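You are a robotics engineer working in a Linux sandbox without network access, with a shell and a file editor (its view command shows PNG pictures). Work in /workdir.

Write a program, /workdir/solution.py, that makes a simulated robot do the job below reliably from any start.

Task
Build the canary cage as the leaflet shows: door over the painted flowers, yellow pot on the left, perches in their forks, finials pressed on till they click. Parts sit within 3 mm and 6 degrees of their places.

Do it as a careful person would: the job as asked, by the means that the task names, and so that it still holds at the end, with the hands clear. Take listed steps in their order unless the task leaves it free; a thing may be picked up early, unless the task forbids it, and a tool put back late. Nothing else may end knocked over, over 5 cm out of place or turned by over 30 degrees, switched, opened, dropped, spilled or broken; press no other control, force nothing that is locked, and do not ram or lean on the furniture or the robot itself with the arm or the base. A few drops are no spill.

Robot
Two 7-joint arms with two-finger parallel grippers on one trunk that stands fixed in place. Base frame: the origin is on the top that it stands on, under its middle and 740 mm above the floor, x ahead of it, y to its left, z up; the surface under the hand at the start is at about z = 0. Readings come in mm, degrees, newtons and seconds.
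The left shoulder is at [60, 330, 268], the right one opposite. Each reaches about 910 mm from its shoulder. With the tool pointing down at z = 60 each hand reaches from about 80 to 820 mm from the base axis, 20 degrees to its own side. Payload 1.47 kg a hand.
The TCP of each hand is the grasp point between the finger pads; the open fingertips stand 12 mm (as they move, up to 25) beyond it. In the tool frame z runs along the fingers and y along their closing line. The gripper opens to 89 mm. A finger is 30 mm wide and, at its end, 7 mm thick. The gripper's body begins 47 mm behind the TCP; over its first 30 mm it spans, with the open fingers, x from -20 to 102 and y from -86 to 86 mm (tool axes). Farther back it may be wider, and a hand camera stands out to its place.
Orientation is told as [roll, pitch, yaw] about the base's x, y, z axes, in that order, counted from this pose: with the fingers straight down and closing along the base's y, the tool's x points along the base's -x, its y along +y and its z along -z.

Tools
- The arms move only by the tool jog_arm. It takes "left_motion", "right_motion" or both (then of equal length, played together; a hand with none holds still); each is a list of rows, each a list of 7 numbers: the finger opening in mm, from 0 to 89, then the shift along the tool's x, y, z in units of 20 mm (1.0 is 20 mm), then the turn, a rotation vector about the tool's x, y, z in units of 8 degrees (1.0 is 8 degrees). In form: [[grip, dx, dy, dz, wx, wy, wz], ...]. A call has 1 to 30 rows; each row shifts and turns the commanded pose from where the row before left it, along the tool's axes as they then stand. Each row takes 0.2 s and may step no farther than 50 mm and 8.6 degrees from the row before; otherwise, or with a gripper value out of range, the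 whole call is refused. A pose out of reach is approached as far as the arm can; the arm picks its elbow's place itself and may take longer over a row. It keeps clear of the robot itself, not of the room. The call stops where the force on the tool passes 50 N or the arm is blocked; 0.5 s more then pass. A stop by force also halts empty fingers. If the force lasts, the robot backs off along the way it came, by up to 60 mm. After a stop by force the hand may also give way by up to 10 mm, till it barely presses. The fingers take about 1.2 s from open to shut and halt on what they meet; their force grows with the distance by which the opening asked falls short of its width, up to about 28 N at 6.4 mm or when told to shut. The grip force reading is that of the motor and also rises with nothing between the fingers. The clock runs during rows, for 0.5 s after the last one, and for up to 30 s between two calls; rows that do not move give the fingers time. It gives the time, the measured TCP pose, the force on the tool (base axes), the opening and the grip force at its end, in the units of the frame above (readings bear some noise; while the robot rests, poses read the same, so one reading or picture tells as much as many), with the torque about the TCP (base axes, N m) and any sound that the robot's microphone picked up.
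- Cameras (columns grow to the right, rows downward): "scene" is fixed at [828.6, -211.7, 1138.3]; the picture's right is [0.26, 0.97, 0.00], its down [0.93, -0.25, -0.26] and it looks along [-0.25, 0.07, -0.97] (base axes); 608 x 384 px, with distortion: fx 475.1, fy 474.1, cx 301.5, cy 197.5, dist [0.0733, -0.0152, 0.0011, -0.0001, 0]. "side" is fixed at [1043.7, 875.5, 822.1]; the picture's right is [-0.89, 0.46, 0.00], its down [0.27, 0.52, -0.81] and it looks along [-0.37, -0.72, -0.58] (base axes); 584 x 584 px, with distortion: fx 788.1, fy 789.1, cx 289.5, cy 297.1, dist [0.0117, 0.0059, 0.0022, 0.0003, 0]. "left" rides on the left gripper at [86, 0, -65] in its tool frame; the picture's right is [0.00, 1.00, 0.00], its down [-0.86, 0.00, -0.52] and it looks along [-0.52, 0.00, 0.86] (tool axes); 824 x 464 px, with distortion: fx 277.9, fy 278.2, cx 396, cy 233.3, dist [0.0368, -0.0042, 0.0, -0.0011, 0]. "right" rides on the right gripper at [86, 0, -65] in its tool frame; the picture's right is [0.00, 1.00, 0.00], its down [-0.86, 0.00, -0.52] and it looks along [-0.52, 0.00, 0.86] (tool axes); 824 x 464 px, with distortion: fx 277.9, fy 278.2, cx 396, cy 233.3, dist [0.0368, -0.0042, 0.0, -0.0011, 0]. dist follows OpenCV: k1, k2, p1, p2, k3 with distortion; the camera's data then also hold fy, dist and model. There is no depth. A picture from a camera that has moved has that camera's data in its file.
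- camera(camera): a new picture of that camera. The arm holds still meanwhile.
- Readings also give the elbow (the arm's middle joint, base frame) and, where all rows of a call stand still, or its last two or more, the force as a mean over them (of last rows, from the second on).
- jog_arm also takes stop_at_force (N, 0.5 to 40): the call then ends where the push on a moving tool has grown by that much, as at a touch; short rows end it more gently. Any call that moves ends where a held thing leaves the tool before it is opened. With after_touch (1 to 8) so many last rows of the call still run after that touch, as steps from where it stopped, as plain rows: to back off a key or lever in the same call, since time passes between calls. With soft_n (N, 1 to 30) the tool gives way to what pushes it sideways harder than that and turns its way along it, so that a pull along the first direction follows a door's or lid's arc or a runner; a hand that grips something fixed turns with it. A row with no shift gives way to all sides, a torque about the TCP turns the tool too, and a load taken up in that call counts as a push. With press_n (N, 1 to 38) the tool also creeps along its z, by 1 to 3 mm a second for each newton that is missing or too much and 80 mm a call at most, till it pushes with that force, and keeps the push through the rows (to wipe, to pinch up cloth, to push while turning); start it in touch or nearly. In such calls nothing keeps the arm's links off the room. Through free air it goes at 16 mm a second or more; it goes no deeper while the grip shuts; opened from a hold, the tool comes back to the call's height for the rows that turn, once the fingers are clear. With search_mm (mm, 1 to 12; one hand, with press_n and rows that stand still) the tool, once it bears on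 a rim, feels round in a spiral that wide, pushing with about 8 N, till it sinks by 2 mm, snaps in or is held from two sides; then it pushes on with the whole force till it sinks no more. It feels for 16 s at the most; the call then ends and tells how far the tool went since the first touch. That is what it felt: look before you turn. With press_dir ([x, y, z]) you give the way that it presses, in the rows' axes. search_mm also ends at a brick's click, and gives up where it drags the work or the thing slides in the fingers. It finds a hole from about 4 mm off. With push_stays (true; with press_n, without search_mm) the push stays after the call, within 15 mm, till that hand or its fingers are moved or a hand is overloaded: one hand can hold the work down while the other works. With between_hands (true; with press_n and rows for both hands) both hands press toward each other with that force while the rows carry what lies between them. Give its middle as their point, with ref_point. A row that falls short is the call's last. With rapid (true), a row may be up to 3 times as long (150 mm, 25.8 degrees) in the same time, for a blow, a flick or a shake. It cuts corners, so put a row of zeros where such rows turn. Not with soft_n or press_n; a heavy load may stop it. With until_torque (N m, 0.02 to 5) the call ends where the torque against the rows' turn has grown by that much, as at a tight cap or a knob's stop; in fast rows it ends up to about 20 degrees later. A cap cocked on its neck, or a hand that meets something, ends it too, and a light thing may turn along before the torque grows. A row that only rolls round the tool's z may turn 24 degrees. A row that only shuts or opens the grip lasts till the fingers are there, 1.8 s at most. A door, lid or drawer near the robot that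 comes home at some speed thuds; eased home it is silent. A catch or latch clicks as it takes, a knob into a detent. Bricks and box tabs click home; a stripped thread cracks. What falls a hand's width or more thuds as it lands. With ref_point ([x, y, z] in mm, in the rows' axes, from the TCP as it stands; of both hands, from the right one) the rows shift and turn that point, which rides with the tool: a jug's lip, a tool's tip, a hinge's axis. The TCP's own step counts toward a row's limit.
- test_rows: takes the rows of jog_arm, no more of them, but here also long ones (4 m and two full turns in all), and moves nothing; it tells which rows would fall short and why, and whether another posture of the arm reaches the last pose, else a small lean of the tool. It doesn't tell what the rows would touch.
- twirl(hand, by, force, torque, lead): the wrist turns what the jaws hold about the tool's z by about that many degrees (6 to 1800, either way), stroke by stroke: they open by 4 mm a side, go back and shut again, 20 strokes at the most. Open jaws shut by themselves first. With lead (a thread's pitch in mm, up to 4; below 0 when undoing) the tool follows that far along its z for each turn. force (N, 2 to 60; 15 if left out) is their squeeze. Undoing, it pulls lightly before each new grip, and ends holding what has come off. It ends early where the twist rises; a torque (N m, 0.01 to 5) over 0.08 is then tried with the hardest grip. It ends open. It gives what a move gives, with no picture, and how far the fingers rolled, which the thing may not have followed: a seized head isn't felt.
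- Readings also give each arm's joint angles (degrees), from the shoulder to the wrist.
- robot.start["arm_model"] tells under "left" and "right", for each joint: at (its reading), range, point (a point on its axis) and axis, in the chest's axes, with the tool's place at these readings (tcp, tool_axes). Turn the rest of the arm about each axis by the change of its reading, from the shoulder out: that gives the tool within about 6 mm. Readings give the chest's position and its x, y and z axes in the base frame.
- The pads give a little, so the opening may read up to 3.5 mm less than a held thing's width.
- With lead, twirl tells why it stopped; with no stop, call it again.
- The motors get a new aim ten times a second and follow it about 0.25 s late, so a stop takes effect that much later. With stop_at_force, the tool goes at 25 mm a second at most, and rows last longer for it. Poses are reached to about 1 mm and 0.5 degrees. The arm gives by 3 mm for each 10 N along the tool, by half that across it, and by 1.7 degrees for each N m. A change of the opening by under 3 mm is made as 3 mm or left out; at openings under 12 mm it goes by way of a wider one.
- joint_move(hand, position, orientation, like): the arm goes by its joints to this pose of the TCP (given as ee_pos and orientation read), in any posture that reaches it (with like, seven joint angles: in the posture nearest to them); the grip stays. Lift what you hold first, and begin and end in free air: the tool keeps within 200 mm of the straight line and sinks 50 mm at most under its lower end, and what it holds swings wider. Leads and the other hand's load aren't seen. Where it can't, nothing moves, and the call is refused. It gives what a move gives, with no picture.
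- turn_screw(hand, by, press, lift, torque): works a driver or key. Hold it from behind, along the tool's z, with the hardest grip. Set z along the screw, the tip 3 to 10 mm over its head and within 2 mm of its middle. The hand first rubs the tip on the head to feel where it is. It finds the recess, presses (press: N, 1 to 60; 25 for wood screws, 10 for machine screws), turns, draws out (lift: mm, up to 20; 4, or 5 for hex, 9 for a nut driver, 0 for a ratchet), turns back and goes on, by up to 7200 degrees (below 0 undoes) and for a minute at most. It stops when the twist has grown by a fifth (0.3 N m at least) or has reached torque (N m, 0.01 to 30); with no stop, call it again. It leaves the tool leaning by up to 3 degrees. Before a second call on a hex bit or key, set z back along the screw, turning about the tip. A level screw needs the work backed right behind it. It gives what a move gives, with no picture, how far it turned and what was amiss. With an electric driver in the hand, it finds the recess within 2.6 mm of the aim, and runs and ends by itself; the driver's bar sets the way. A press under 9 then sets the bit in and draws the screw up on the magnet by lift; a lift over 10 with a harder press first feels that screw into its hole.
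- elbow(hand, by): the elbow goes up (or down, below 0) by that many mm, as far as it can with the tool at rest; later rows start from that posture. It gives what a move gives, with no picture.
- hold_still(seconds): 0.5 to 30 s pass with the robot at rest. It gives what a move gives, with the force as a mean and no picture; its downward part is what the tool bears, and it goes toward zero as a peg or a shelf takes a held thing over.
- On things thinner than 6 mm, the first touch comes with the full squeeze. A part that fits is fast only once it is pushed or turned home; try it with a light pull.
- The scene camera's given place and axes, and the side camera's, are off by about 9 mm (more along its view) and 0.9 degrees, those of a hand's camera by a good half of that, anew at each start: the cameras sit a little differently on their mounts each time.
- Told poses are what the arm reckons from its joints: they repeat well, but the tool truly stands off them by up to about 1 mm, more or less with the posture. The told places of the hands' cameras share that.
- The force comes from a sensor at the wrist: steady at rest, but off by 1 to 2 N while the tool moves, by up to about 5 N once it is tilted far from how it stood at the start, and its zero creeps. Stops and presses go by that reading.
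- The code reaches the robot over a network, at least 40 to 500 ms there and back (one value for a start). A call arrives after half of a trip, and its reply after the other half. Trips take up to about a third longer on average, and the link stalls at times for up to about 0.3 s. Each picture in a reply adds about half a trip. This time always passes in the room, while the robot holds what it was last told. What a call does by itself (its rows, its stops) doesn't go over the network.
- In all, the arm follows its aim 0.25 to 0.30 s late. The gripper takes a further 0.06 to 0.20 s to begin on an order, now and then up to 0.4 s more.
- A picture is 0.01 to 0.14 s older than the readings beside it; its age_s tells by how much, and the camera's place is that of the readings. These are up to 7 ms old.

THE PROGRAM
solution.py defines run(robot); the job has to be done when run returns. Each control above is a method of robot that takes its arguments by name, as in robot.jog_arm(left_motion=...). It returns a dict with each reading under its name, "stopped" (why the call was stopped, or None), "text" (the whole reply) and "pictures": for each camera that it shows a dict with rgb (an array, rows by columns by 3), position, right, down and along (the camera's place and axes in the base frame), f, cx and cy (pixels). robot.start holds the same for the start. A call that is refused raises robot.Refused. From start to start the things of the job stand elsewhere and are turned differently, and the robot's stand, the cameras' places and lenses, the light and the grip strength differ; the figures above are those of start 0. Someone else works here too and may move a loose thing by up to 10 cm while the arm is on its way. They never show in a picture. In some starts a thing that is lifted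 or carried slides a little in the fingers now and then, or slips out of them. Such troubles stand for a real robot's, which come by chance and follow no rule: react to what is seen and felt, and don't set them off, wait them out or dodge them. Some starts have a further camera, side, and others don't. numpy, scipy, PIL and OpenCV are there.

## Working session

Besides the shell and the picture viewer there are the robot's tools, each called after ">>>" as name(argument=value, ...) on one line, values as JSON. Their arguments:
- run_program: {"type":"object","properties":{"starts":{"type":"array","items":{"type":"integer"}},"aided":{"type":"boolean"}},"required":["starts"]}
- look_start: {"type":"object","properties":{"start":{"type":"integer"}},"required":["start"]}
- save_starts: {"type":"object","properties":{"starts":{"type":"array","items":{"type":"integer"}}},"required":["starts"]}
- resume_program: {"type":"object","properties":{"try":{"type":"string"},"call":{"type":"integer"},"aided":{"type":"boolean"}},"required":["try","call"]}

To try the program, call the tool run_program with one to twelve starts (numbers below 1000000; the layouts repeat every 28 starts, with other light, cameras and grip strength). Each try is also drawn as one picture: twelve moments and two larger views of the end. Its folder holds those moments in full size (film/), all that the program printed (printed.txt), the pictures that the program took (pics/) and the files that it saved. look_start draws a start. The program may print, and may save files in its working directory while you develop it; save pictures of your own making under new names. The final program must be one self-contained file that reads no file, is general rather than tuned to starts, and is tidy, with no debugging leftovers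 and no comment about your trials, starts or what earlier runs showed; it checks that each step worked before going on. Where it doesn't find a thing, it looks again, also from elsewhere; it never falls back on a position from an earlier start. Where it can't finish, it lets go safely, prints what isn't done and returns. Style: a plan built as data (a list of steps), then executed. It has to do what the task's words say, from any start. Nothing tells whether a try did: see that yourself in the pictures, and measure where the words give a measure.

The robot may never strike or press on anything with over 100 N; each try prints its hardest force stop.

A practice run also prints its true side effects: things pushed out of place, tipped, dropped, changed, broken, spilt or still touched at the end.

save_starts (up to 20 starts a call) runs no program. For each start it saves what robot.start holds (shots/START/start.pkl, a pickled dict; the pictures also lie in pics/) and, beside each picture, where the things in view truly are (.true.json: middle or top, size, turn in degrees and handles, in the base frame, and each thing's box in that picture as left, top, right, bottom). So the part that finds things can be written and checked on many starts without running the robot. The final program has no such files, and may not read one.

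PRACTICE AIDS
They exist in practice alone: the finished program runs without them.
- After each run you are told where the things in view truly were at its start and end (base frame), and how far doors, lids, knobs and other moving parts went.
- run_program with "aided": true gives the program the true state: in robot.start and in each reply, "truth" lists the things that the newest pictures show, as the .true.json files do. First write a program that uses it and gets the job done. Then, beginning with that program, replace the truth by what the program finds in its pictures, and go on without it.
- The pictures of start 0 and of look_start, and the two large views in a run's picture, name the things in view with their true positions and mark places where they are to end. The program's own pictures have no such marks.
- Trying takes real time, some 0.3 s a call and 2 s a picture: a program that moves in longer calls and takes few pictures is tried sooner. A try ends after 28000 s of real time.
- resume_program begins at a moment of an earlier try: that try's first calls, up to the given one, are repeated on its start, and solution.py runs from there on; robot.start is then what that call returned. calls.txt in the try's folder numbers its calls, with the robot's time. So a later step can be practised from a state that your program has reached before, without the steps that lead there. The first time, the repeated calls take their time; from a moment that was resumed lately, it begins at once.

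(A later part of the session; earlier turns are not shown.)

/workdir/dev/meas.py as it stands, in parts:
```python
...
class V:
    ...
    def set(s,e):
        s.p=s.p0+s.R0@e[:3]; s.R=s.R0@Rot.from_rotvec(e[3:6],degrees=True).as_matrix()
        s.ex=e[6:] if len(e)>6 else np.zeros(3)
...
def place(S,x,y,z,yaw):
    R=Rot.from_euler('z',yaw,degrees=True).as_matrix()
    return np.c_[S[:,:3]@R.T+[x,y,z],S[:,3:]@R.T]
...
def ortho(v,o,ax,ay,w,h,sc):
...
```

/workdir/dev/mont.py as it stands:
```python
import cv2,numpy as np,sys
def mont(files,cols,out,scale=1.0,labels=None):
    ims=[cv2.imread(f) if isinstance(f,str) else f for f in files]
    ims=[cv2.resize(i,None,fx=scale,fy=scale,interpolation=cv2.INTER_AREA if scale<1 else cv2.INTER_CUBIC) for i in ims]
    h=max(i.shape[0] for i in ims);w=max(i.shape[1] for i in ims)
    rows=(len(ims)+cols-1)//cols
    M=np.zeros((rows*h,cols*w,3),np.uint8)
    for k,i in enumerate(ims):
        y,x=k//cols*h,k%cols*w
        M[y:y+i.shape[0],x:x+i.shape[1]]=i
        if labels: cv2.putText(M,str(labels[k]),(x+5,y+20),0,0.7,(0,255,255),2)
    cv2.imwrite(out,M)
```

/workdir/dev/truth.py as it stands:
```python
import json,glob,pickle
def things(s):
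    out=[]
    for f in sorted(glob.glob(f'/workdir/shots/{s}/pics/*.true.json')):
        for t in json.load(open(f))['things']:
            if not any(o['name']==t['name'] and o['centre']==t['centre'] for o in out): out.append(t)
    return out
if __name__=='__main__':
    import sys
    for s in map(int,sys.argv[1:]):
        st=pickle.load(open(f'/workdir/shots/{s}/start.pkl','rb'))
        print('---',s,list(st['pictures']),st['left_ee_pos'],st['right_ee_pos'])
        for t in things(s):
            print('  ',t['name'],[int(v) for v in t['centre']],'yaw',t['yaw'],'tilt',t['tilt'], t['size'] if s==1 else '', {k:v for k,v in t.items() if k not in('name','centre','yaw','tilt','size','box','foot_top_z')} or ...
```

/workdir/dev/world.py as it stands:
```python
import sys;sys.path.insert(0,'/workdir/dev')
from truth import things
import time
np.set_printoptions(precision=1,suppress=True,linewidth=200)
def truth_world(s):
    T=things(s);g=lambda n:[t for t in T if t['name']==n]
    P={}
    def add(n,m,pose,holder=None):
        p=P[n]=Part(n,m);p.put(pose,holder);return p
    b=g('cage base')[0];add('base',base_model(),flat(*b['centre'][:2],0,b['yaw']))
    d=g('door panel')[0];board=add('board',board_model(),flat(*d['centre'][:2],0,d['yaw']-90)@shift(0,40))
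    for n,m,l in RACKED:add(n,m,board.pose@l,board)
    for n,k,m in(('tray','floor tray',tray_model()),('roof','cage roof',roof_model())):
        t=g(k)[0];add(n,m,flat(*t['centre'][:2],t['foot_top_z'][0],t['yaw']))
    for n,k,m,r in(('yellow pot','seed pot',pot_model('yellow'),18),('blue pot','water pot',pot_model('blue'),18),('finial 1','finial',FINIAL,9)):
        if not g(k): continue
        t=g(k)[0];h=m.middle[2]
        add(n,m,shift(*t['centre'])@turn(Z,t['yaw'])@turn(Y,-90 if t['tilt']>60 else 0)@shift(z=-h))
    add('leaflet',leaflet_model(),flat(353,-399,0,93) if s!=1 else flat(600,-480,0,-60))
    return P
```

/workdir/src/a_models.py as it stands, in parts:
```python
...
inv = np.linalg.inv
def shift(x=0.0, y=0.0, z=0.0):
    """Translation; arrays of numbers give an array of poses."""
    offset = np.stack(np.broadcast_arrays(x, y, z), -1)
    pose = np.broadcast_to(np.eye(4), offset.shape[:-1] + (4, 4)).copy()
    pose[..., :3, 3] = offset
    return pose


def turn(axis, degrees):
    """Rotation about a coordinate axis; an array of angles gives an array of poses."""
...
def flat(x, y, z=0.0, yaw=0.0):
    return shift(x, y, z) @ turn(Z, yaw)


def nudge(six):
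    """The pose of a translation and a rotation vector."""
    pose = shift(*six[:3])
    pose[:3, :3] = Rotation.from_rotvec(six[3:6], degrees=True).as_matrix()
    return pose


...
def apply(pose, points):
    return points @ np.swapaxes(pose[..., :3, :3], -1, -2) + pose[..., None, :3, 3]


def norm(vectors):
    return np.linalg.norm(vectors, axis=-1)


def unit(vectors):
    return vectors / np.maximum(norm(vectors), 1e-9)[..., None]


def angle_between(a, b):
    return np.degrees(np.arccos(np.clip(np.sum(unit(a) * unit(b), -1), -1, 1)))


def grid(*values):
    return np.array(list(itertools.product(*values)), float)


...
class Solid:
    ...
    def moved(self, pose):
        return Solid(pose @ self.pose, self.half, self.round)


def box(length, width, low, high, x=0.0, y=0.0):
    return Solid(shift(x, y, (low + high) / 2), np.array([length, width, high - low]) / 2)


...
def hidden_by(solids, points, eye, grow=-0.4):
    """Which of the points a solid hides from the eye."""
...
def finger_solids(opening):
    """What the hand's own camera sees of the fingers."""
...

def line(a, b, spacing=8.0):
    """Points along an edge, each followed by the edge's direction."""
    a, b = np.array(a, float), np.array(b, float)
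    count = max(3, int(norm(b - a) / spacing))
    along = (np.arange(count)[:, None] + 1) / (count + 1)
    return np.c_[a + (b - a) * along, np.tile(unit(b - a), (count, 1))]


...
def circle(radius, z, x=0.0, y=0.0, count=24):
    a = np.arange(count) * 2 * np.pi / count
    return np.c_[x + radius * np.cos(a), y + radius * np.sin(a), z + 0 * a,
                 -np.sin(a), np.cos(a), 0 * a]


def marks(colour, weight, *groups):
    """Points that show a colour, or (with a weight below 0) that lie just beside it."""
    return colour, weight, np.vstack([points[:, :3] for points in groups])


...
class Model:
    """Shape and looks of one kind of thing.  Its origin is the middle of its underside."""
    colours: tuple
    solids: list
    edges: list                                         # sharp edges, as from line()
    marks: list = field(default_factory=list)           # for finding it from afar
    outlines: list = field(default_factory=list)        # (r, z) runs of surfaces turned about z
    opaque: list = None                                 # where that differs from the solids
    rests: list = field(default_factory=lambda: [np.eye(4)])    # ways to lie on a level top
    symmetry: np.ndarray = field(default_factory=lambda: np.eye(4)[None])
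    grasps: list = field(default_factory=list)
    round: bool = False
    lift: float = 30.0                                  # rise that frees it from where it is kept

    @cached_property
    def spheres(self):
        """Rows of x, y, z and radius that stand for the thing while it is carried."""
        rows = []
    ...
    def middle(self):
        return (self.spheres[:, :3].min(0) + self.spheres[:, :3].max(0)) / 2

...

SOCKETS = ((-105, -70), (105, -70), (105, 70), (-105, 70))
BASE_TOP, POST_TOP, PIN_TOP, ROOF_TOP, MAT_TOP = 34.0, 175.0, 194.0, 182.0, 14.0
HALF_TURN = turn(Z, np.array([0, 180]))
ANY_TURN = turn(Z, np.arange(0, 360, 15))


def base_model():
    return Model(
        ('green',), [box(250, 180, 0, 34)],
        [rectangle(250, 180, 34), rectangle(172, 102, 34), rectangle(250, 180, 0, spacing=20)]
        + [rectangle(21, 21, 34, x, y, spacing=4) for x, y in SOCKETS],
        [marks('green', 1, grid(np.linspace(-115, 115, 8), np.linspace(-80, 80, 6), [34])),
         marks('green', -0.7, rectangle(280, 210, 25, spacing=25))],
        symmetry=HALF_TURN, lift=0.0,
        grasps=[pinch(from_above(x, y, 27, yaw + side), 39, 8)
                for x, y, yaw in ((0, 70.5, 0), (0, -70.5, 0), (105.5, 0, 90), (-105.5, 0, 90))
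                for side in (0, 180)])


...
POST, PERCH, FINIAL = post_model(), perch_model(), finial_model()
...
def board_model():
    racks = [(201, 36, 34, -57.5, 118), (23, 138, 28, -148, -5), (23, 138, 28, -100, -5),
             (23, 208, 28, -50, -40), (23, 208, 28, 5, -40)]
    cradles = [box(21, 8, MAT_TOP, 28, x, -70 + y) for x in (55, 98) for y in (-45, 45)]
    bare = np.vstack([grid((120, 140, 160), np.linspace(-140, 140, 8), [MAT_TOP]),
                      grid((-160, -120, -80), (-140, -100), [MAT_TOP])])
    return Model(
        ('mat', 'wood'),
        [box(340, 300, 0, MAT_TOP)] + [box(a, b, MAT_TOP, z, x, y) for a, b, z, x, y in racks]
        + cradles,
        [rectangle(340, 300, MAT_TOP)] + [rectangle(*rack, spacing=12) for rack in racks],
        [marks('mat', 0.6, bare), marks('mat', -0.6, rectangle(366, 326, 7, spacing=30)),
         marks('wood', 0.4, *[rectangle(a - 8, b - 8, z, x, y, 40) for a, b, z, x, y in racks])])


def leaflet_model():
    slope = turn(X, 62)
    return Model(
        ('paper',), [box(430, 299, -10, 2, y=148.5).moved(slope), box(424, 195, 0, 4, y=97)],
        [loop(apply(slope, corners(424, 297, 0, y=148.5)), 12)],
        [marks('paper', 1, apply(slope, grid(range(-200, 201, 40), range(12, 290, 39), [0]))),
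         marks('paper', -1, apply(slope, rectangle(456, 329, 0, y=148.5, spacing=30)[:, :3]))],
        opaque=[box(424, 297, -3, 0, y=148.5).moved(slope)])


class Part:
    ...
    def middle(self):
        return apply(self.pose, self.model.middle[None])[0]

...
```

View /workdir/v/m0.png

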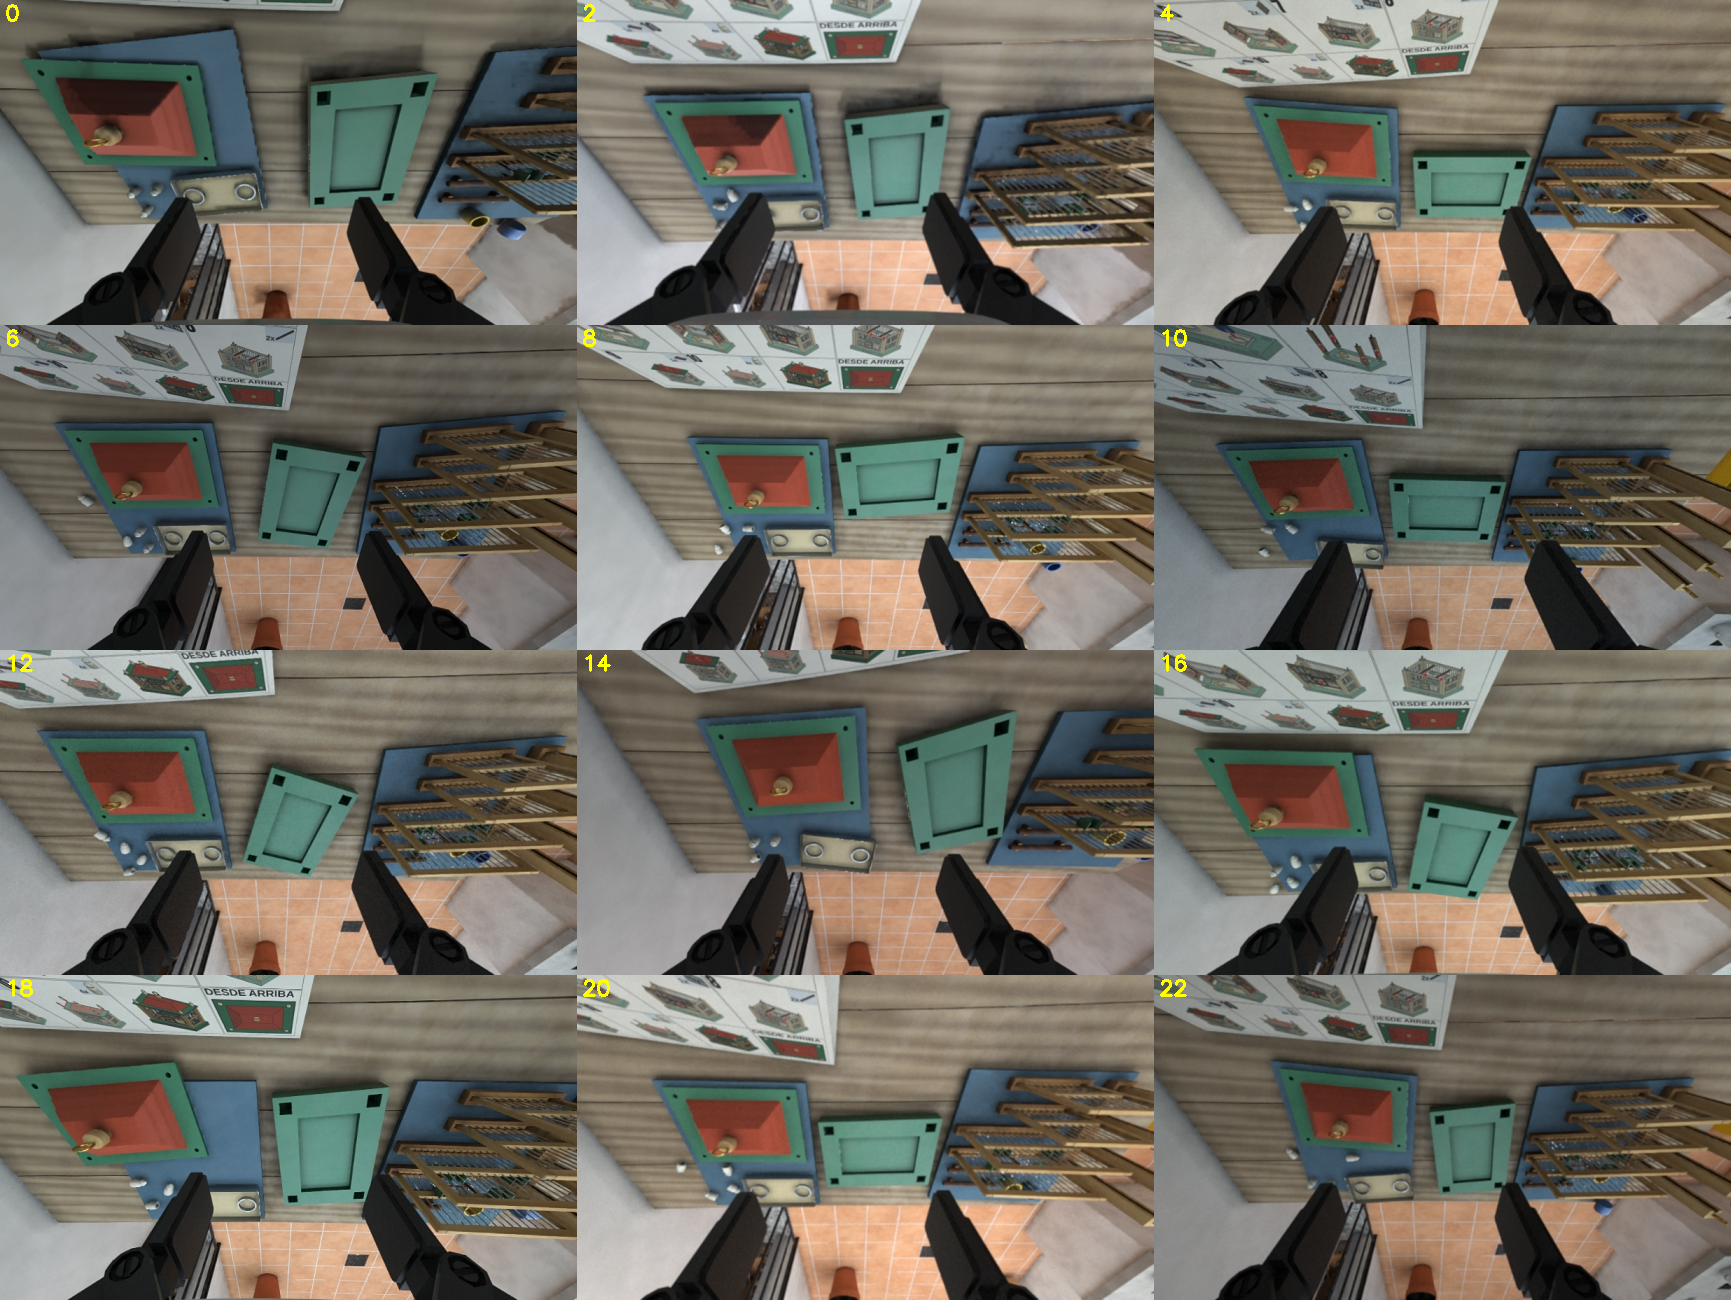

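```bash
cd /workdir && tail -25 runs/008_start4/printed.txt | cut -c1-400; cat runs/007_start4/pics/008_left.json; python - <<'E'
import pickle
s=pickle.load(open('shots/1/start.pkl','rb'))
for k,v in s.items():
    if k not in('pictures','text'):print(k,v)
print(s['text'])
E
```

```text
go [ 520. -400.  380.] r [523.5, -402.5, 380.3] [-0.3, -0.3, -179.9] F [-0.2, 0.3, 0.6] T [-0.04, -0.02, 0.03] w 35.1 0.1 t 180.2 
   j [-110.4, -29.8, 77.6, 90.8, 29.3, 95.9, -31.7] [154.9, -220.0, 527.9]
   j [-103.1, -15.0, 82.7, 92.0, 15.0, 90.4, -20.6] [126.1, -274.0, 553.1]
time: 181.5
left_ee_pos: [520.1, 100.4, 350.1]
left_orientation: [0.1, -0.1, -179.9]
left_contact_force: [-0.1, -0.5, 0.2]
left_torque: [0.09, -0.01, 0.01]
left_grip_width: 0.0
left_finger_force: 22.3
left_joint angles: [5.1, 8.1, 23.6, 87.8, -3.1, 84.8, 28.9]
left_elbow: [147.0, 301.1, 550.9]
right_ee_pos: [523.7, -402.0, 380.3]
right_orientation: [-0.2, -0.4, 180.0]
right_contact_force: [0.2, 0.0, 0.0]
right_torque: [-0.01, 0.02, 0.02]
right_grip_width: 35.1
right_finger_force: 0.2
right_joint angles: [-103.1, -15.0, 82.7, 92.0, 15.0, 90.4, -20.6]
right_elbow: [126.1, -274.0, 553.1]
right hand out of reach, approached as far as the arm can: row 1
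chest position: [0.1, 0.1, 267.9]
chest axes: [[1.0, 0.0, 0.0], [0.0, 1.0, 0.0], [0.0, 0.0, 1.0]]
hardest press of base, trunk or arm so far: 69 N
stops so far: 3, the hardest at 57 N
{"position": [605.0, -89.8, 325.1], "right": [0.0001, -1.0, -0.0012], "down": [-0.8558, -0.0007, 0.5173], "along": [-0.5173, 0.001, -0.8558], "f": 277.9, "cx": 396.0, "cy": 233.3, "fy": 278.2, "dist": [0.0368, -0.0042, 0.0, -0.0011, 0], "model": "radial", "age_s": 0.03}stopped None
time 0.0
left_ee_pos [346.3, 181.9, 364.5]
left_orientation [-0.2, 0.1, 0.1]
left_contact_force [0.0, 0.0, 0.0]
left_torque [0.0, 0.0, 0.0]
left_grip_width 88.7
left_finger_force 0.1
left_joint angles [71.9, -36.4, -30.3, 121.3, -17.2, 91.0, -133.5]
left_elbow [43.1, 469.0, 531.2]
right_ee_pos [387.0, -561.5, 304.9]
right_orientation [0.0, -0.1, -0.1]
right_contact_force [0.0, 0.0, 0.0]
right_torque [0.0, 0.0, 0.0]
right_grip_width 88.7
right_finger_force 0.0
right_joint angles [-48.7, -15.7, 11.7, 120.1, 3.3, 75.1, 141.8]
right_elbow [48.0, -300.9, 564.0]
chest position [-0.1, -0.0, 268.0]
chest axes [[1.0, 0.0, 0.0], [0.0, 1.0, 0.0], [0.0, 0.0, 1.0]]
arm_model {'left': {'at': [71.95, -36.39, -30.28, 121.34, -17.18, 91.04, -133.5], 'range': [[-175.0, 175.0], [-116.0, 118.0], [-175.0, 175.0], [-3.0, 181.0], [-175.0, 175.0], [-95.0, 178.0], [-175.0, 175.0]], 'point': [[60.0, 330.0, 0.0], [60.0, 330.0, 0.0], [6.1, 495.3, 235.9], [42.6, 468.8, 262.8], [294.4, 237.7, 343.2], [294.4, 237.7, 343.2], [346.6, 182.3, 246.3]], 'axis': [[0.0, 0.0, -1.0], [0.9508, 0.3099, 0.0], [0.1839, -0.5641, -0.805], [0.6953, 0.6535, -0.2991], [-0.6891, 0.7245, -0.019], [0.7246, 0.6891, -0.004], [0.0024, 0.0033, 1.0]], 'slides': [False, False, False, False, False, False, False], 'tcp': [346.2, 181.8, 96.5], 'tool_axes': [[-1.0, -0.001, 0.0024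], [-0.001, 1.0, -0.0033], [-0.0024, -0.0033, -1.0]]}, 'right': {'at': [-48.69, -15.66, 11.73, 120.12, 3.27, 75.15, 141.84], 'range': [[-175.0, 175.0], [-116.0, 118.0], [-175.0, 175.0], [-3.0, 181.0], [-175.0, 175.0], [-95.0, 178.0], [-175.0, 175.0]], 'point': [[60.0, -330.0, 0.0], [60.0, -330.0, 0.0], [7.8, -270.6, 282.2], [48.5, -300.7, 296.0], [326.9, -514.4, 283.7], [326.9, -514.4, 283.7], [386.8, -561.5, 186.8]], 'axis': [[0.0, 0.0, 1.0], [0.7512, 0.6601, 0.0], [-0.1782, 0.2028, 0.9629], [0.6063, 0.7934, -0.0549], [0.7598, -0.5982, -0.2545], [0.6187, 0.7856, 0.0004], [0.0017, -0.0009, -1.0]], 'slides': [False, False, False, False, False, False, False], 'tcp': [387.0, -561.6, 37.0], 'tool_axes': [[-1.0, 0.001, -0.0017], [0.001, 1.0, -0.0008], [0.0017, -0.0009, -1.0]]}}
time: 0.0
left_ee_pos: [346.3, 181.9, 364.5]
left_orientation: [-0.2, 0.1, 0.1]
left_contact_force: [0.0, 0.0, 0.0]
left_torque: [0.0, 0.0, 0.0]
left_grip_width: 88.7
left_finger_force: 0.1
left_joint angles: [71.9, -36.4, -30.3, 121.3, -17.2, 91.0, -133.5]
left_elbow: [43.1, 469.0, 531.2]
right_ee_pos: [387.0, -561.5, 304.9]
right_orientation: [0.0, -0.1, -0.1]
right_contact_force: [0.0, 0.0, 0.0]
right_torque: [0.0, 0.0, 0.0]
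right_grip_width: 88.7
right_finger_force: 0.0
right_joint angles: [-48.7, -15.7, 11.7, 120.1, 3.3, 75.1, 141.8]
right_elbow: [48.0, -300.9, 564.0]
chest position: [-0.1, -0.0, 268.0]
chest axes: [[1.0, 0.0, 0.0], [0.0, 1.0, 0.0], [0.0, 0.0, 1.0]]
```

```bash
cd /workdir && cat > src/b_vision.py <<'E'


# -------------------------------------------------------------------------------------- vision

# Ranges of ln(red / green), ln(blue / green) and ln(brightness / that of the table).
COLOURS = {
    'green': ((-1.2, -0.25), (-0.45, -0.02), (-2.0, 1.0)),
    'red': ((0.4, 1.3), (-0.6, 0.05), (-2.0, 1.0)),
    'mat': ((-0.6, -0.13), (0.07, 0.33), (-1.5, 1.0)),
    'blue': ((-1.4, -0.1), (0.36, 1.3), (-2.0, 1.2)),
    'yellow': ((-0.05, 0.4), (-2.2, -0.62), (-2.0, 1.5)),
    'wood': ((0.11, 0.42), (-0.85, -0.29), (-1.5, 1.5)),
    'bark': ((0.2, 0.7), (-0.5, -0.05), (-1.6, 0.1)),
    'sand': ((-0.09, 0.14), (-0.3, -0.07), (0.2, 1.2)),
    'grey': ((-0.12, 0.12), (-0.2, 0.1), (-1.0, 1.2)),
    'white': ((-0.12, 0.12), (-0.14, 0.1), (0.25, 1.5)),
    'paper': ((-0.14, 0.1), (-0.09, 0.12), (0.0, 1.5)),
}
SOFTNESS = 0.06, 0.05, 0.15
# How far a camera may differ from what is told: place, turn, focal length (%), centre (pixels).
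CAMERA_SPREAD = np.array([6, 6, 8, 0.8, 0.8, 0.8, 0.7, 1.5, 1.5])
PROFILE_STEP = 0.5      # pixels
random = np.random.default_rng(1)


class View:
    """A picture with its camera.  `cover` holds solids that ride in front of the lens."""

    def __init__(self, picture, correction, cover=()):
        self.picture, self.cover = picture, list(cover)
        axes = np.array([picture[name] for name in ('right', 'down', 'along')]).T
        self.told = shift(*picture['position'])
        self.told[:3, :3] = Rotation.from_matrix(axes).as_matrix()
        self.correct(correction)
        self.light = cv2.GaussianBlur((picture['rgb'] / np.float32(255)) ** 2, (0, 0), 0.7)
        self.corner = np.array(self.light.shape[1::-1]) - 1
        self.maps = {}

    def correct(self, correction):
        self.pose = self.told @ nudge(correction)
        self.eye = self.pose[:3, 3]
        self.focal = np.array([self.picture['f'], self.picture['fy']]) * (1 + correction[6] / 100)
        self.centre = np.array([self.picture['cx'], self.picture['cy']]) + correction[7:]

    def project(self, points):
        local = (points - self.eye) @ self.pose[:3, :3]
        ahead = local[..., Z] > 0.3 * norm(local)
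        x, y = np.moveaxis(local[..., :2] / np.maximum(local[..., 2:], 1e-3), -1, 0)
        x, y = np.where(ahead, x, 3.0), np.where(ahead, y, 0.0)
        k1, k2, p1, p2, k3 = self.picture['dist']
        r = np.minimum(x * x + y * y, 4.0)
        bulge = 1 + r * (k1 + r * (k2 + r * k3))
        return self.centre + self.focal * np.stack([
            x * bulge + 2 * p1 * x * y + p2 * (r + 2 * x * x),
            y * bulge + 2 * p2 * x * y + p1 * (r + 2 * y * y)], -1)

    def inside(self, pixels, border=4):
        return np.all((pixels > border) & (pixels < self.corner - border), -1)

    def sees(self, points, solids):
        seen = self.inside(self.project(points))
        seen[seen] = ~hidden_by(self.cover + list(solids), points[seen], self.eye)
        return seen

    def pick(self, image, pixels):
        """The values of the pixels nearest to these places."""
        column, row = np.moveaxis(np.clip(np.rint(pixels), 0, self.corner).astype(int), -1, 0)
        return image[row, column]

    @cached_property
    def tones(self):
        red, green, blue = np.moveaxis(np.log(np.sqrt(self.light) + 0.016), -1, 0)
        dull = (np.abs(red - green - 0.07) < 0.09) & (np.abs(blue - green + 0.18) < 0.11)
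        table = np.percentile(green[dull & (green > -1.7)], 45) if dull.mean() > 0.03 else -0.9
        return red - green, blue - green, green - table

    def colour(self, *names):
        """How well each pixel shows one of the colours, from 0 to 1."""
        for name in set(names) - set(self.maps):
            self.maps[name] = np.min([
                np.clip(np.minimum(tone - low, high - tone) / soft + 0.5, 0, 1)
                for tone, (low, high), soft in zip(self.tones, COLOURS[name], SOFTNESS)], 0)
        return np.max([self.maps[name] for name in names], 0)


def anneal(score, starts, spread, count=600):
    """A random search from several starts, in ever smaller steps; gives the best row."""
    for scale in (1, 0.6, 0.35, 0.2, 0.1, 0.05):
        parents = starts[random.integers(len(starts), size=count)]
        trials = np.vstack([starts, parents + scale * spread * random.normal(size=parents.shape)])
        starts = trials[np.argsort(-score(trials, scale))[:max(3, int(24 * scale))]]
    return starts[0]


def likeness(views, model, poses):
    """How well the colours in the pictures agree with the model at each pose; 1 at best."""
    total = 0.0
    for view in views:
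        for colour, weight, points in model.marks:
            pixels = view.project(apply(poses, points))
            inside = view.inside(pixels, 0)
            share = np.sum(view.pick(view.colour(colour), pixels) * inside, -1)
            total = total + weight * share / np.maximum(inside.sum(-1), 0.7 * len(points))
    return total / len(views)


def detect(views, model, solids, near=None, radius=None, count=1):
    """Rough poses in which the pictures may show the model lying, each with its likeness."""
    colour, _, points = model.marks[0]
    step = np.clip(model.size / 12, 3, 16)
    low, high = TABLE if near is None else (near[:2] - radius, near[:2] + radius)
    places = grid(*[np.arange(a, b, step) for a, b in zip(low, high)], model.grounds)
    found = []
    for rest in model.rests:
        pivot = apply(rest, points).mean(0)
        spots = places + (0, 0, pivot[Z])
        for view in views:
            scale = view.focal[0] / norm(spots.mean(0) - view.eye) if len(spots) else 0
            blur = np.ones((1 + 2 * int(model.size * scale / 8),) * 2, np.uint8)
            spots = spots[view.pick(cv2.dilate(view.colour(colour), blur), view.project(spots)) > 0.6]
            spots = spots[view.sees(spots, solids)]
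        turning = abs(rest[Z, Z]) < 0.5 or not model.round
        yaws = np.arange(0, 360, 30 if model.size < 60 else 8) if turning else [0]
        lying = shift(*-pivot) @ rest

        def score(rows, _=None):
            return likeness(views, model, flat(*rows.T) @ lying)

        rows = np.c_[np.repeat(spots, len(yaws), 0), np.tile(yaws, len(spots))]
        scores = np.concatenate([score(part) for part in np.array_split(rows, 1 + len(rows) // 5000)])
        for _ in range(count):
            if len(rows):
                best = anneal(score, rows[[scores.argmax()]], np.array([step, step, 0, 6 * turning]), 120)
                found.append((score(best[None])[0], flat(*best) @ lying))
                apart = norm(rows[:, :2] - best[:2]) > model.size / 2
                rows, scores = rows[apart], scores[apart]
    return sorted(found, key=lambda item: -item[0])


def edge_points(model, eye):
    """Points on the model's edges and outlines as seen from the eye, with their directions."""
    rows = list(model.edges)
    for run in model.outlines:
        rows += [circle(r, z, count=int(10 + r)) for r, z in run if r]
        for (r0, z0), (r1, z1) in zip(run, run[1:]):
            side = (r0 + (r1 - r0) * (eye[Z] - z0) / (z1 - z0)) / norm(eye[:2]) if z1 > z0 else 1
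            for sign in (-1, 1) if abs(side) < 1 else ():
                a = np.arctan2(eye[Y], eye[X]) + sign * np.arccos(side)
                rows.append(line((r0 * np.cos(a), r0 * np.sin(a), z0),
                                 (r1 * np.cos(a), r1 * np.sin(a), z1), 3.0))
    return np.vstack(rows)


class Edges:
    """Where a picture should show the edges of a model at a pose, and the edges it has there."""

    def __init__(self, view, model, pose, solids):
        rows = edge_points(model, apply(inv(pose), view.eye[None])[0])
        own = [solid.moved(pose) for solid in model.opaque or model.solids]
        rows = rows[view.sees(apply(pose, rows[:, :3]), own + solids)]
        pixels = view.project(apply(pose, rows[:, :3]))
        along = view.project(apply(pose, rows[:, :3] + rows[:, 3:])) - pixels
        scale = view.focal[0] / norm(apply(pose, rows[:, :3]) - view.eye)
        keep = norm(along) > 0.2 * scale
        self.view, self.colours = view, model.colours
        self.points, self.pixels, self.along = rows[keep, :3], pixels[keep], unit(along[keep])
        self.across = self.along[:, ::-1] * (-1, 1)

    def offsets(self, pose):
        """How far across itself each edge is moved in the picture by another pose."""
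        return np.sum((self.view.project(apply(pose, self.points)) - self.pixels) * self.across, -1)

    def scan(self, reach):
        """Looks across each edge for steps in the light that have the model's colour on a side."""
        self.steps = PROFILE_STEP * np.arange(-int(reach / PROFILE_STEP), int(reach / PROFILE_STEP) + 1)
        self.strength = self.place = np.zeros((0, len(self.steps)))
        if not len(self.points):
            return self
        wide = np.r_[self.steps[0] + PROFILE_STEP * np.arange(-4, 0), self.steps,
                     self.steps[-1] + PROFILE_STEP * np.arange(1, 5)]
        places = self.pixels[:, None] + self.across[:, None] * wide[:, None]
        light = sum(cv2.remap(self.view.light, (places + k * self.along[:, None]).astype(np.float32),
                              None, cv2.INTER_LINEAR, borderMode=cv2.BORDER_REPLICATE)
                    for k in (-1, 0, 1))
        slope = norm(light[:, 2:] - light[:, :-2])
        before, at, after = slope[:, 2:-4], slope[:, 3:-3], slope[:, 4:-2]
        contrast = norm(light[:, 8:] - light[:, :-8]) / (norm(light[:, 8:] + light[:, :-8]) + 0.1)
        colour = self.view.pick(self.view.colour(*self.colours), places)
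        own = np.maximum(colour[:, 8:], colour[:, :-8])
        peak = (at > before) & (at >= after)
        self.strength = peak * np.clip(contrast / 0.1 - 0.3, 0, 1) * (0.25 + 0.75 * own)
        self.place = self.steps + PROFILE_STEP / 2 * (before - after) / np.minimum(
            before - 2 * at + after, -1e-9)
        return self

    def nearness(self, blur):
        """For each place across each edge, how near and how clear a step is, from 0 to 1."""
        gaps = (self.steps[:, None] - self.steps) / blur
        return np.minimum(self.strength @ np.exp(-gaps ** 2 / 2), 1)

    def match(self, blur):
        """The offset of the step that each edge is taken to be, and a weight for it."""
        weights = self.strength * np.exp(-np.minimum(self.place / blur, 20) ** 2 / 2)
        rows, best = np.arange(len(weights)), weights.argmax(1)
        return np.clip(self.place[rows, best], -20, 20), weights[rows, best]


@dataclass
class Fit:
    pose: np.ndarray
    support: float      # share of the expected edges that the pictures show
    count: int          # of the expected edge points


def fit(views, model, pose, solids, spread, frame=None, search=True):
    """Moves a model to where its edges agree with the pictures.

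    `spread` tells how far the pose may be off, in shifts and turns about the axes of `frame`.
    """
    if frame is None:
        frame = shift(*apply(pose, model.middle[None])[0])
    spread, six = np.array(spread, float), np.zeros(6)

    def posed(values):
        return frame @ nudge(values * spread) @ inv(frame) @ pose

    def sighted():
        edges = [Edges(view, model, posed(six), solids) for view in views]
        moves = [posed(six + 0.01 * step) for step in np.eye(6)]
        return edges, np.array([np.concatenate([e.offsets(m) for e in edges]) for m in moves]).T * 100

    for width in (1.0, 0.3) if search else ():
        edges, slopes = sighted()
        if len(slopes) < 6:
            return Fit(pose, 0.0, 0)
        sway = width * np.percentile(norm(slopes), 70)
        reach = np.clip(4 * sway, 4, 70)
        edges, rows, tables = [e.scan(reach) for e in edges], np.arange(len(slopes)), {}

        def score(trials, scale):
            blur = max(0.7, 0.3 * scale * sway)
            if blur not in tables:
                tables[blur] = np.vstack([e.nearness(blur) for e in edges])
            index = np.rint((trials @ slopes.T - edges[0].steps[0]) / PROFILE_STEP).astype(int)
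            values = tables[blur][rows, np.clip(index, 0, len(edges[0].steps) - 1)]
            return values.mean(1) - 0.006 * np.sum((six + trials) ** 2, 1)

        six = six + anneal(score, np.zeros((1, 6)), width * np.ones(6), 2500)
    for blur in (1.5, 1.0, 0.7, 0.6):
        edges, slopes = sighted()
        offsets, weights = np.hstack([e.scan(4).match(blur) for e in edges])
        normal = slopes.T * weights / EDGE_NOISE ** 2
        six = six + np.linalg.solve(normal @ slopes + np.eye(6), normal @ offsets - six)
    return Fit(posed(six), weights.mean() if len(weights) else 0.0, len(weights))


def calibrate(views, parts, solids, free):
    """Finds the correction of a camera from its pictures of some parts.

    With `free`, the parts' places on the table are found along with it.
    """
    loose = 4, 4, 4, 1, 1, 1.5
    poses = [[None] * len(parts) for _ in views]
    for (i, view), (k, part) in itertools.product(enumerate(views), enumerate(parts)):
        rough = detect([view], part.model, [], part.middle, 45)
        turned = [(pose @ part.model.symmetry) for _, pose in rough[:1]] or [part.pose[None]]
        start = turned[0][angle_between(turned[0][:, :3, X], part.pose[:3, X]).argmin()]
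        poses[i][k] = fit([view], part.model, start, solids, loose).pose
    values = np.zeros(9 + 3 * len(parts))

    def placed(values):
        moves = values[9:].reshape(-1, 3) * free
        return [shift(x, y) @ part.pose @ turn(Z, yaw) for part, (x, y, yaw) in zip(parts, moves)]

    for _ in range(3):
        sets = [(k, Edges(view, part.model, poses[i][k], solids).scan(4))
                for i, view in enumerate(views) for k, part in enumerate(parts)]
        matches = [edges.match(1.2) for _, edges in sets]

        def residuals(values):
            for view in views:
                view.correct(values[:9])
            now = placed(values)
            gaps = [(edges.offsets(now[k]) - offsets)[weights > 0.3]
                    for (k, edges), (offsets, weights) in zip(sets, matches)]
            return np.r_[np.concatenate(gaps), 0.3 * values[:9] / CAMERA_SPREAD, values[9:] / 1000]

        values = least_squares(residuals, values, loss='soft_l1').x
        values = least_squares(residuals, values, loss='cauchy', f_scale=0.4).x
        error = np.median(np.abs(residuals(values)))
        poses = [placed(values)] * len(views)
    return values[:9], poses[0], error
E
python - <<'E'
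import re
p='/workdir/src/b_vision.py';s=open(p).read()
s=s.replace("PROFILE_STEP = 0.5      # pixels\n","PROFILE_STEP, EDGE_NOISE = 0.5, 0.7     # pixels\nTABLE = (150, -780), (950, 780)         # corners of the area in which things are looked for\n")
open(p,'w').write(s)
p='/workdir/src/a_models.py';s=open(p).read()
s=s.replace("    symmetry: np.ndarray = field","    grounds: tuple = (0.0, MAT_TOP)                     # heights of the tops it may lie on\n    symmetry: np.ndarray = field")
s=s.replace("""SOCKETS = ((-105, -70), (105, -70), (105, 70), (-105, 70))
BASE_TOP, POST_TOP, PIN_TOP, ROOF_TOP, MAT_TOP = 34.0, 175.0, 194.0, 182.0, 14.0
HALF_TURN = turn(Z, np.array([0, 180]))
ANY_TURN = turn(Z, np.arange(0, 360, 15))


def base_model""","def base_model")
s=s.replace("""def line(a, b, spacing=8.0):""","""SOCKETS = ((-105, -70), (105, -70), (105, 70), (-105, 70))
BASE_TOP, POST_TOP, PIN_TOP, ROOF_TOP, MAT_TOP = 34.0, 175.0, 194.0, 182.0, 14.0
HALF_TURN = turn(Z, np.array([0, 180]))
ANY_TURN = turn(Z, np.arange(0, 360, 15))


def line(a, b, spacing=8.0):""")
s=s.replace("symmetry=HALF_TURN, lift=0.0,","grounds=(0.0,), symmetry=HALF_TURN, lift=0.0,")
s=s.replace("for a, b, z, x, y in racks])])","for a, b, z, x, y in racks])],\n        grounds=(0.0,))")
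s=s.replace("opaque=[box(424, 297, -3, 0, y=148.5).moved(slope)])","opaque=[box(424, 297, -3, 0, y=148.5).moved(slope)], grounds=(0.0,))")
open(p,'w').write(s)
E
cat > dev/vis.py <<'E'
import json,glob,sys,os
def load(f,e=None,cover=()):
    j=json.load(open(f.replace('.png','.json')));j['rgb']=cv2.imread(f)[...,::-1].copy()
    return View(j,np.zeros(9) if e is None else np.array(e,float),cover)
def overlay(v,items,sc=1,box=None,solids=[]):
    im=cv2.resize(v.picture['rgb'][...,::-1],None,fx=sc,fy=sc,interpolation=cv2.INTER_CUBIC)
    for model,pose in items:
        E=Edges(v,model,pose,solids).scan(4);o,w=E.match(.6)
        for u,ww in zip(E.pixels,w):
            cv2.circle(im,tuple(int(round(((a+.5)*sc-.5)*8)) for a in u),8,(255,0,255) if ww>.4 else (0,255,255),-1,cv2.LINE_AA,3)
    if box is not None:
        b=[max(0,int(x*sc)) for x in box];im=im[b[1]:b[3],b[0]:b[2]]
    return im
def desc(p):
    return '(%.1f %.1f %.1f) x-yaw %.1f z-axis %s'%(*p[:3,3],np.degrees(np.arctan2(p[1,0],p[0,0])),np.round(p[:3,2],3))
E
cat > dev/t16.py <<'E'
exec(''.join(open(f'src/{f}.py').read() for f in('a_models','b_vision'))+open('dev/world.py').read()+open('dev/vis.py').read())
from mont import mont
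ims=[]
for s in map(int,sys.argv[1:]):
    P=truth_world(s);v=load(f'shots/{s}/pics/000_scene.png');items=[];out=[];solids=[];t0=time.time()
    for n in('leaflet','roof','base','board','tray','yellow pot','blue pot','finial 1'):
        m=P[n].model if n in P else FINIAL
        r=detect([v],m,solids,count=5 if m is FINIAL else 1)
        if not r: out.append(n+' none');continue
        items+=[(m,p) for _,p in r[:8 if m is FINIAL else 1]]
        out.append('%s %s d%.0f'%(n[:5],np.round([x[0] for x in r[:8]],2).tolist(),norm(apply(r[0][1],m.middle[None])[0]-P[n].middle) if n in P else -1))
        if n in('leaflet','roof','base','tray'):solids+=[x.moved(r[0][1]) for x in m.opaque or m.solids]
    print(s,'; '.join(out),'%.1fs'%(time.time()-t0),flush=True)
    ims.append(overlay(v,items))
mont(ims,3,'v/m0.png',1,sys.argv[1:])
E
python dev/t16.py 0 1 2 3 4 5 6 7 8 9 10 11
```

```text
0 leafl [0.7] d34; roof [1.0] d8; base [1.0] d2; board [0.73] d7; tray [0.52] d855; yello [0.19, 0.19, 0.19] d26; blue  [0.91, 0.91, 0.91] d4; finia [0.91, 0.91, 0.9, 0.88, 0.82, 0.81, 0.8, 0.79] d48 6.4s
1 leafl [0.73] d262; roof [0.7] d15; base [1.0] d21; board [0.87] d15; tray [0.9] d15; yello [0.22, 0.2, 0.19] d20; blue  [0.78, 0.72, 0.72] d8; finia [0.9, 0.87, 0.85, 0.81, 0.78, 0.78, 0.77, 0.75] d39 9.2s
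2 leafl [0.77] d718; roof [1.0] d8; base [1.0] d15; board [0.63] d12; tray [0.48] d777; yello [0.29, 0.29, 0.26] d28; blue  [0.52, 0.52, 0.5] d21; finia [0.94, 0.91, 0.91, 0.9, 0.9, 0.87, 0.87, 0.87] d57 7.0s
3 leafl [0.65] d1184; roof [1.0] d20; base [1.0] d28; board [0.88] d22; tray [0.89] d21; yello [0.77, 0.77, 0.77] d19; blue  [0.27, 0.25, 0.25] d15; finia [0.93, 0.91, 0.89, 0.86, 0.85, 0.85, 0.84, 0.81] d68 7.3s
4 leafl [0.7] d25; roof [0.98] d33; base [1.0] d28; board [0.92] d24; tray [0.93] d32; yello [0.71, 0.63, 0.63] d38; blue  [0.7, 0.69, 0.69] d40; finia [0.91, 0.85, 0.83, 0.82, 0.82, 0.82, 0.8, 0.79] d28 6.3s
5 leafl [0.7] d718; roof [1.0] d30; base [1.0] d21; board [0.77] d29; tray [0.93] d22; yello [0.74, 0.74, 0.74] d614; blue  [0.63, 0.63, 0.61] d29; finia [0.91, 0.91, 0.84, 0.82, 0.82, 0.82, 0.8, 0.79] d23 8.0s
6 leafl [0.71] d878; roof [1.0] d27; base [1.0] d26; board [0.88] d22; tray [0.98] d23; yello [0.74, 0.74, 0.74] d650; blue  [0.65, 0.61, 0.61] d28; finia [0.91, 0.9, 0.87, 0.85, 0.83, 0.82, 0.8, 0.79] d19 7.3s
7 leafl [0.75] d13; roof [1.0] d21; base [1.0] d26; board [0.8] d31; tray [0.9] d30; yello [0.83, 0.83, 0.82] d28; blue  [0.77, 0.71, 0.71] d24; finia [0.92, 0.91, 0.91, 0.91, 0.9, 0.89, 0.88, 0.85] d46 6.1s
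8 leafl [0.59] d610; roof [0.98] d34; base [1.0] d24; board [0.77] d25; tray [0.9] d27; yello [0.87, 0.85, 0.85] d23; blue  [0.62, 0.61, 0.61] d32; finia [0.88, 0.86, 0.77, 0.77, 0.75, 0.75, 0.75, 0.73] d90 7.5s
9 leafl [0.87] d29; roof [1.0] d3; base [1.0] d8; board [0.88] d4; tray [0.99] d18; yello [0.33, 0.33, 0.3] d21; blue  [0.91, 0.91, 0.87] d5; finia [0.91, 0.87, 0.87, 0.86, 0.84, 0.83, 0.83, 0.82] d61 6.9s
10 leafl [0.75] d24; roof [0.98] d33; base [1.0] d16; board [0.88] d15; tray [0.92] d17; yello [0.7, 0.7, 0.7] d29; blue  [0.64, 0.61, 0.61] d25; finia [0.87, 0.87, 0.87, 0.83, 0.82, 0.82, 0.82, 0.79] d191 6.1s
11 leafl [0.75] d732; roof [0.98] d39; base [1.0] d30; board [0.78] d25; tray [0.95] d37; yello [0.89, 0.86, 0.86] d23; blue  [0.91, 0.91, 0.83] d23; finia [0.88, 0.87, 0.86, 0.85, 0.85, 0.84, 0.84, 0.82] d118 7.6s
```

View /workdir/v/m0.png

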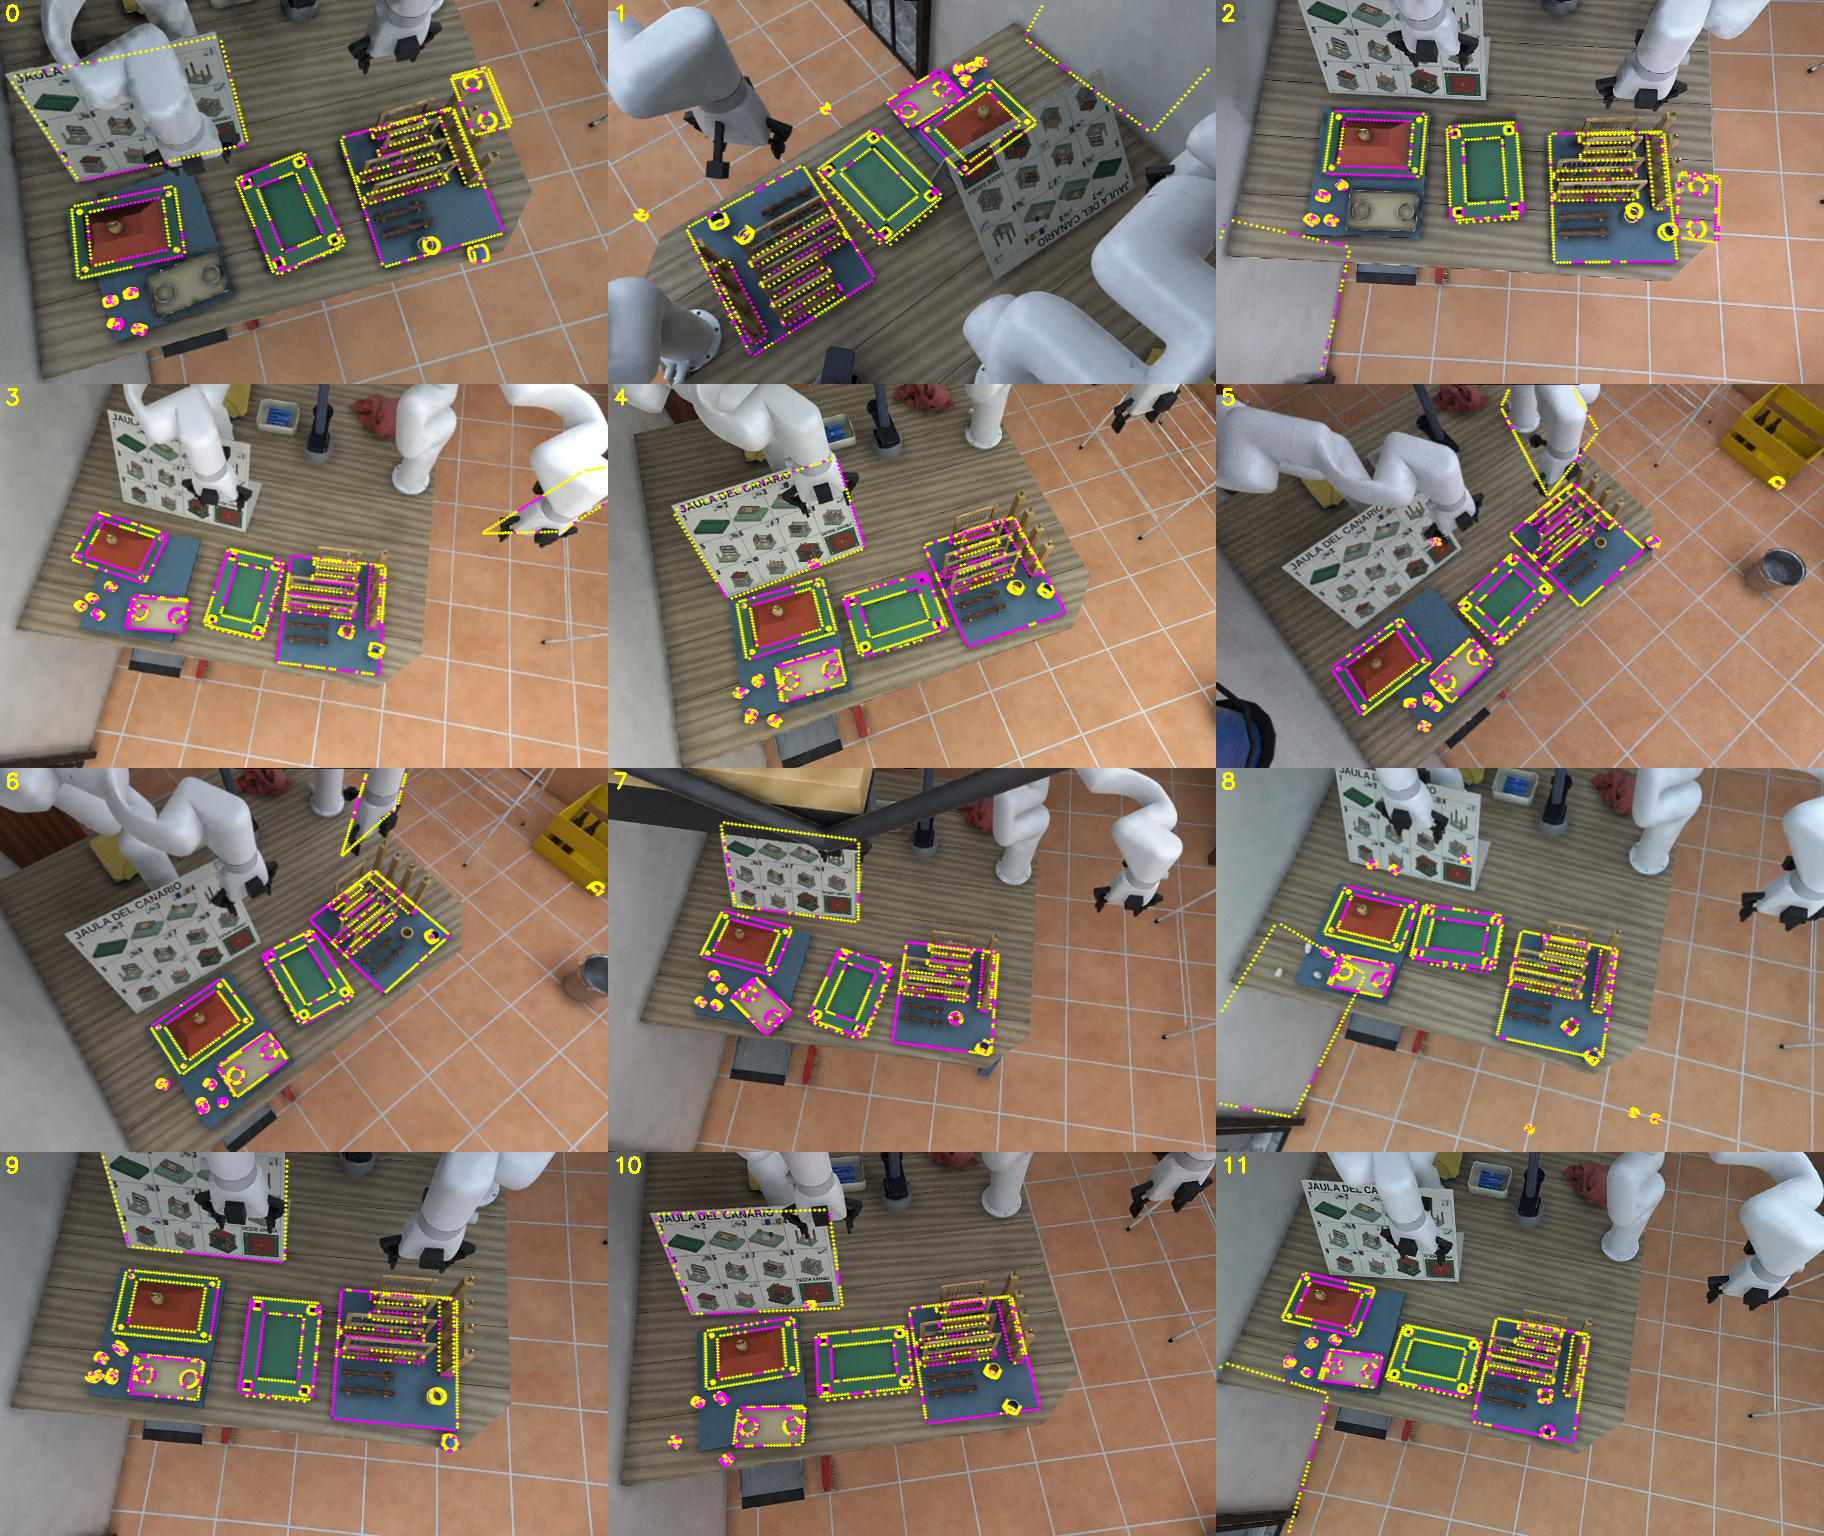

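```bash
cd /workdir && cat > dev/t17.py <<'E'
exec(''.join(open(f'src/{f}.py').read() for f in('a_models','b_vision'))+open('dev/world.py').read()+open('dev/vis.py').read())
from mont import mont
import meas
P=truth_world(4);L=P['leaflet']
eL=[-0.77,2.32,-1.26,-0.16,-0.19,-0.17,-0.38,-0.51,-0.27];eR=[4.16,-1.05,0.66,-0.31,0.12,0.04,0,-0.45,-1.52]
vs=[load(f'runs/007_start4/pics/{n}_left.png',eL,finger_solids(89 if n<'023' else 6)) for n in('008','011','035','071')]
r=fit(vs,L.model,L.pose,[],(10,10,.5,1,1,3));print(desc(r.pose),r.support,r.count)
ims=[overlay(v,[(L.model,r.pose)]) for v in vs]
v=meas.V('runs/007_start4/pics/035_left.png');v.set(np.array(eL))
F=r.pose@turn(X,62)
ims.append(meas.ortho(v,F[:3,3],F[:3,0],F[:3,1],(-220,220),(-5,305),1.5))
fs=sorted(glob.glob('runs/007_start4/pics/11[15]_right.png'))
for f in fs: ims.append(cv2.resize(cv2.imread(f)[130:362,250:662],None,fx=2,fy=2,interpolation=cv2.INTER_CUBIC))
mont(ims,2,'v/m0.png')
E
python dev/t17.py
```

```text
(354.3 -398.6 3.5) x-yaw 93.6 z-axis [-0.03 -0.01  1.  ] 0.8678917347016207 227
```

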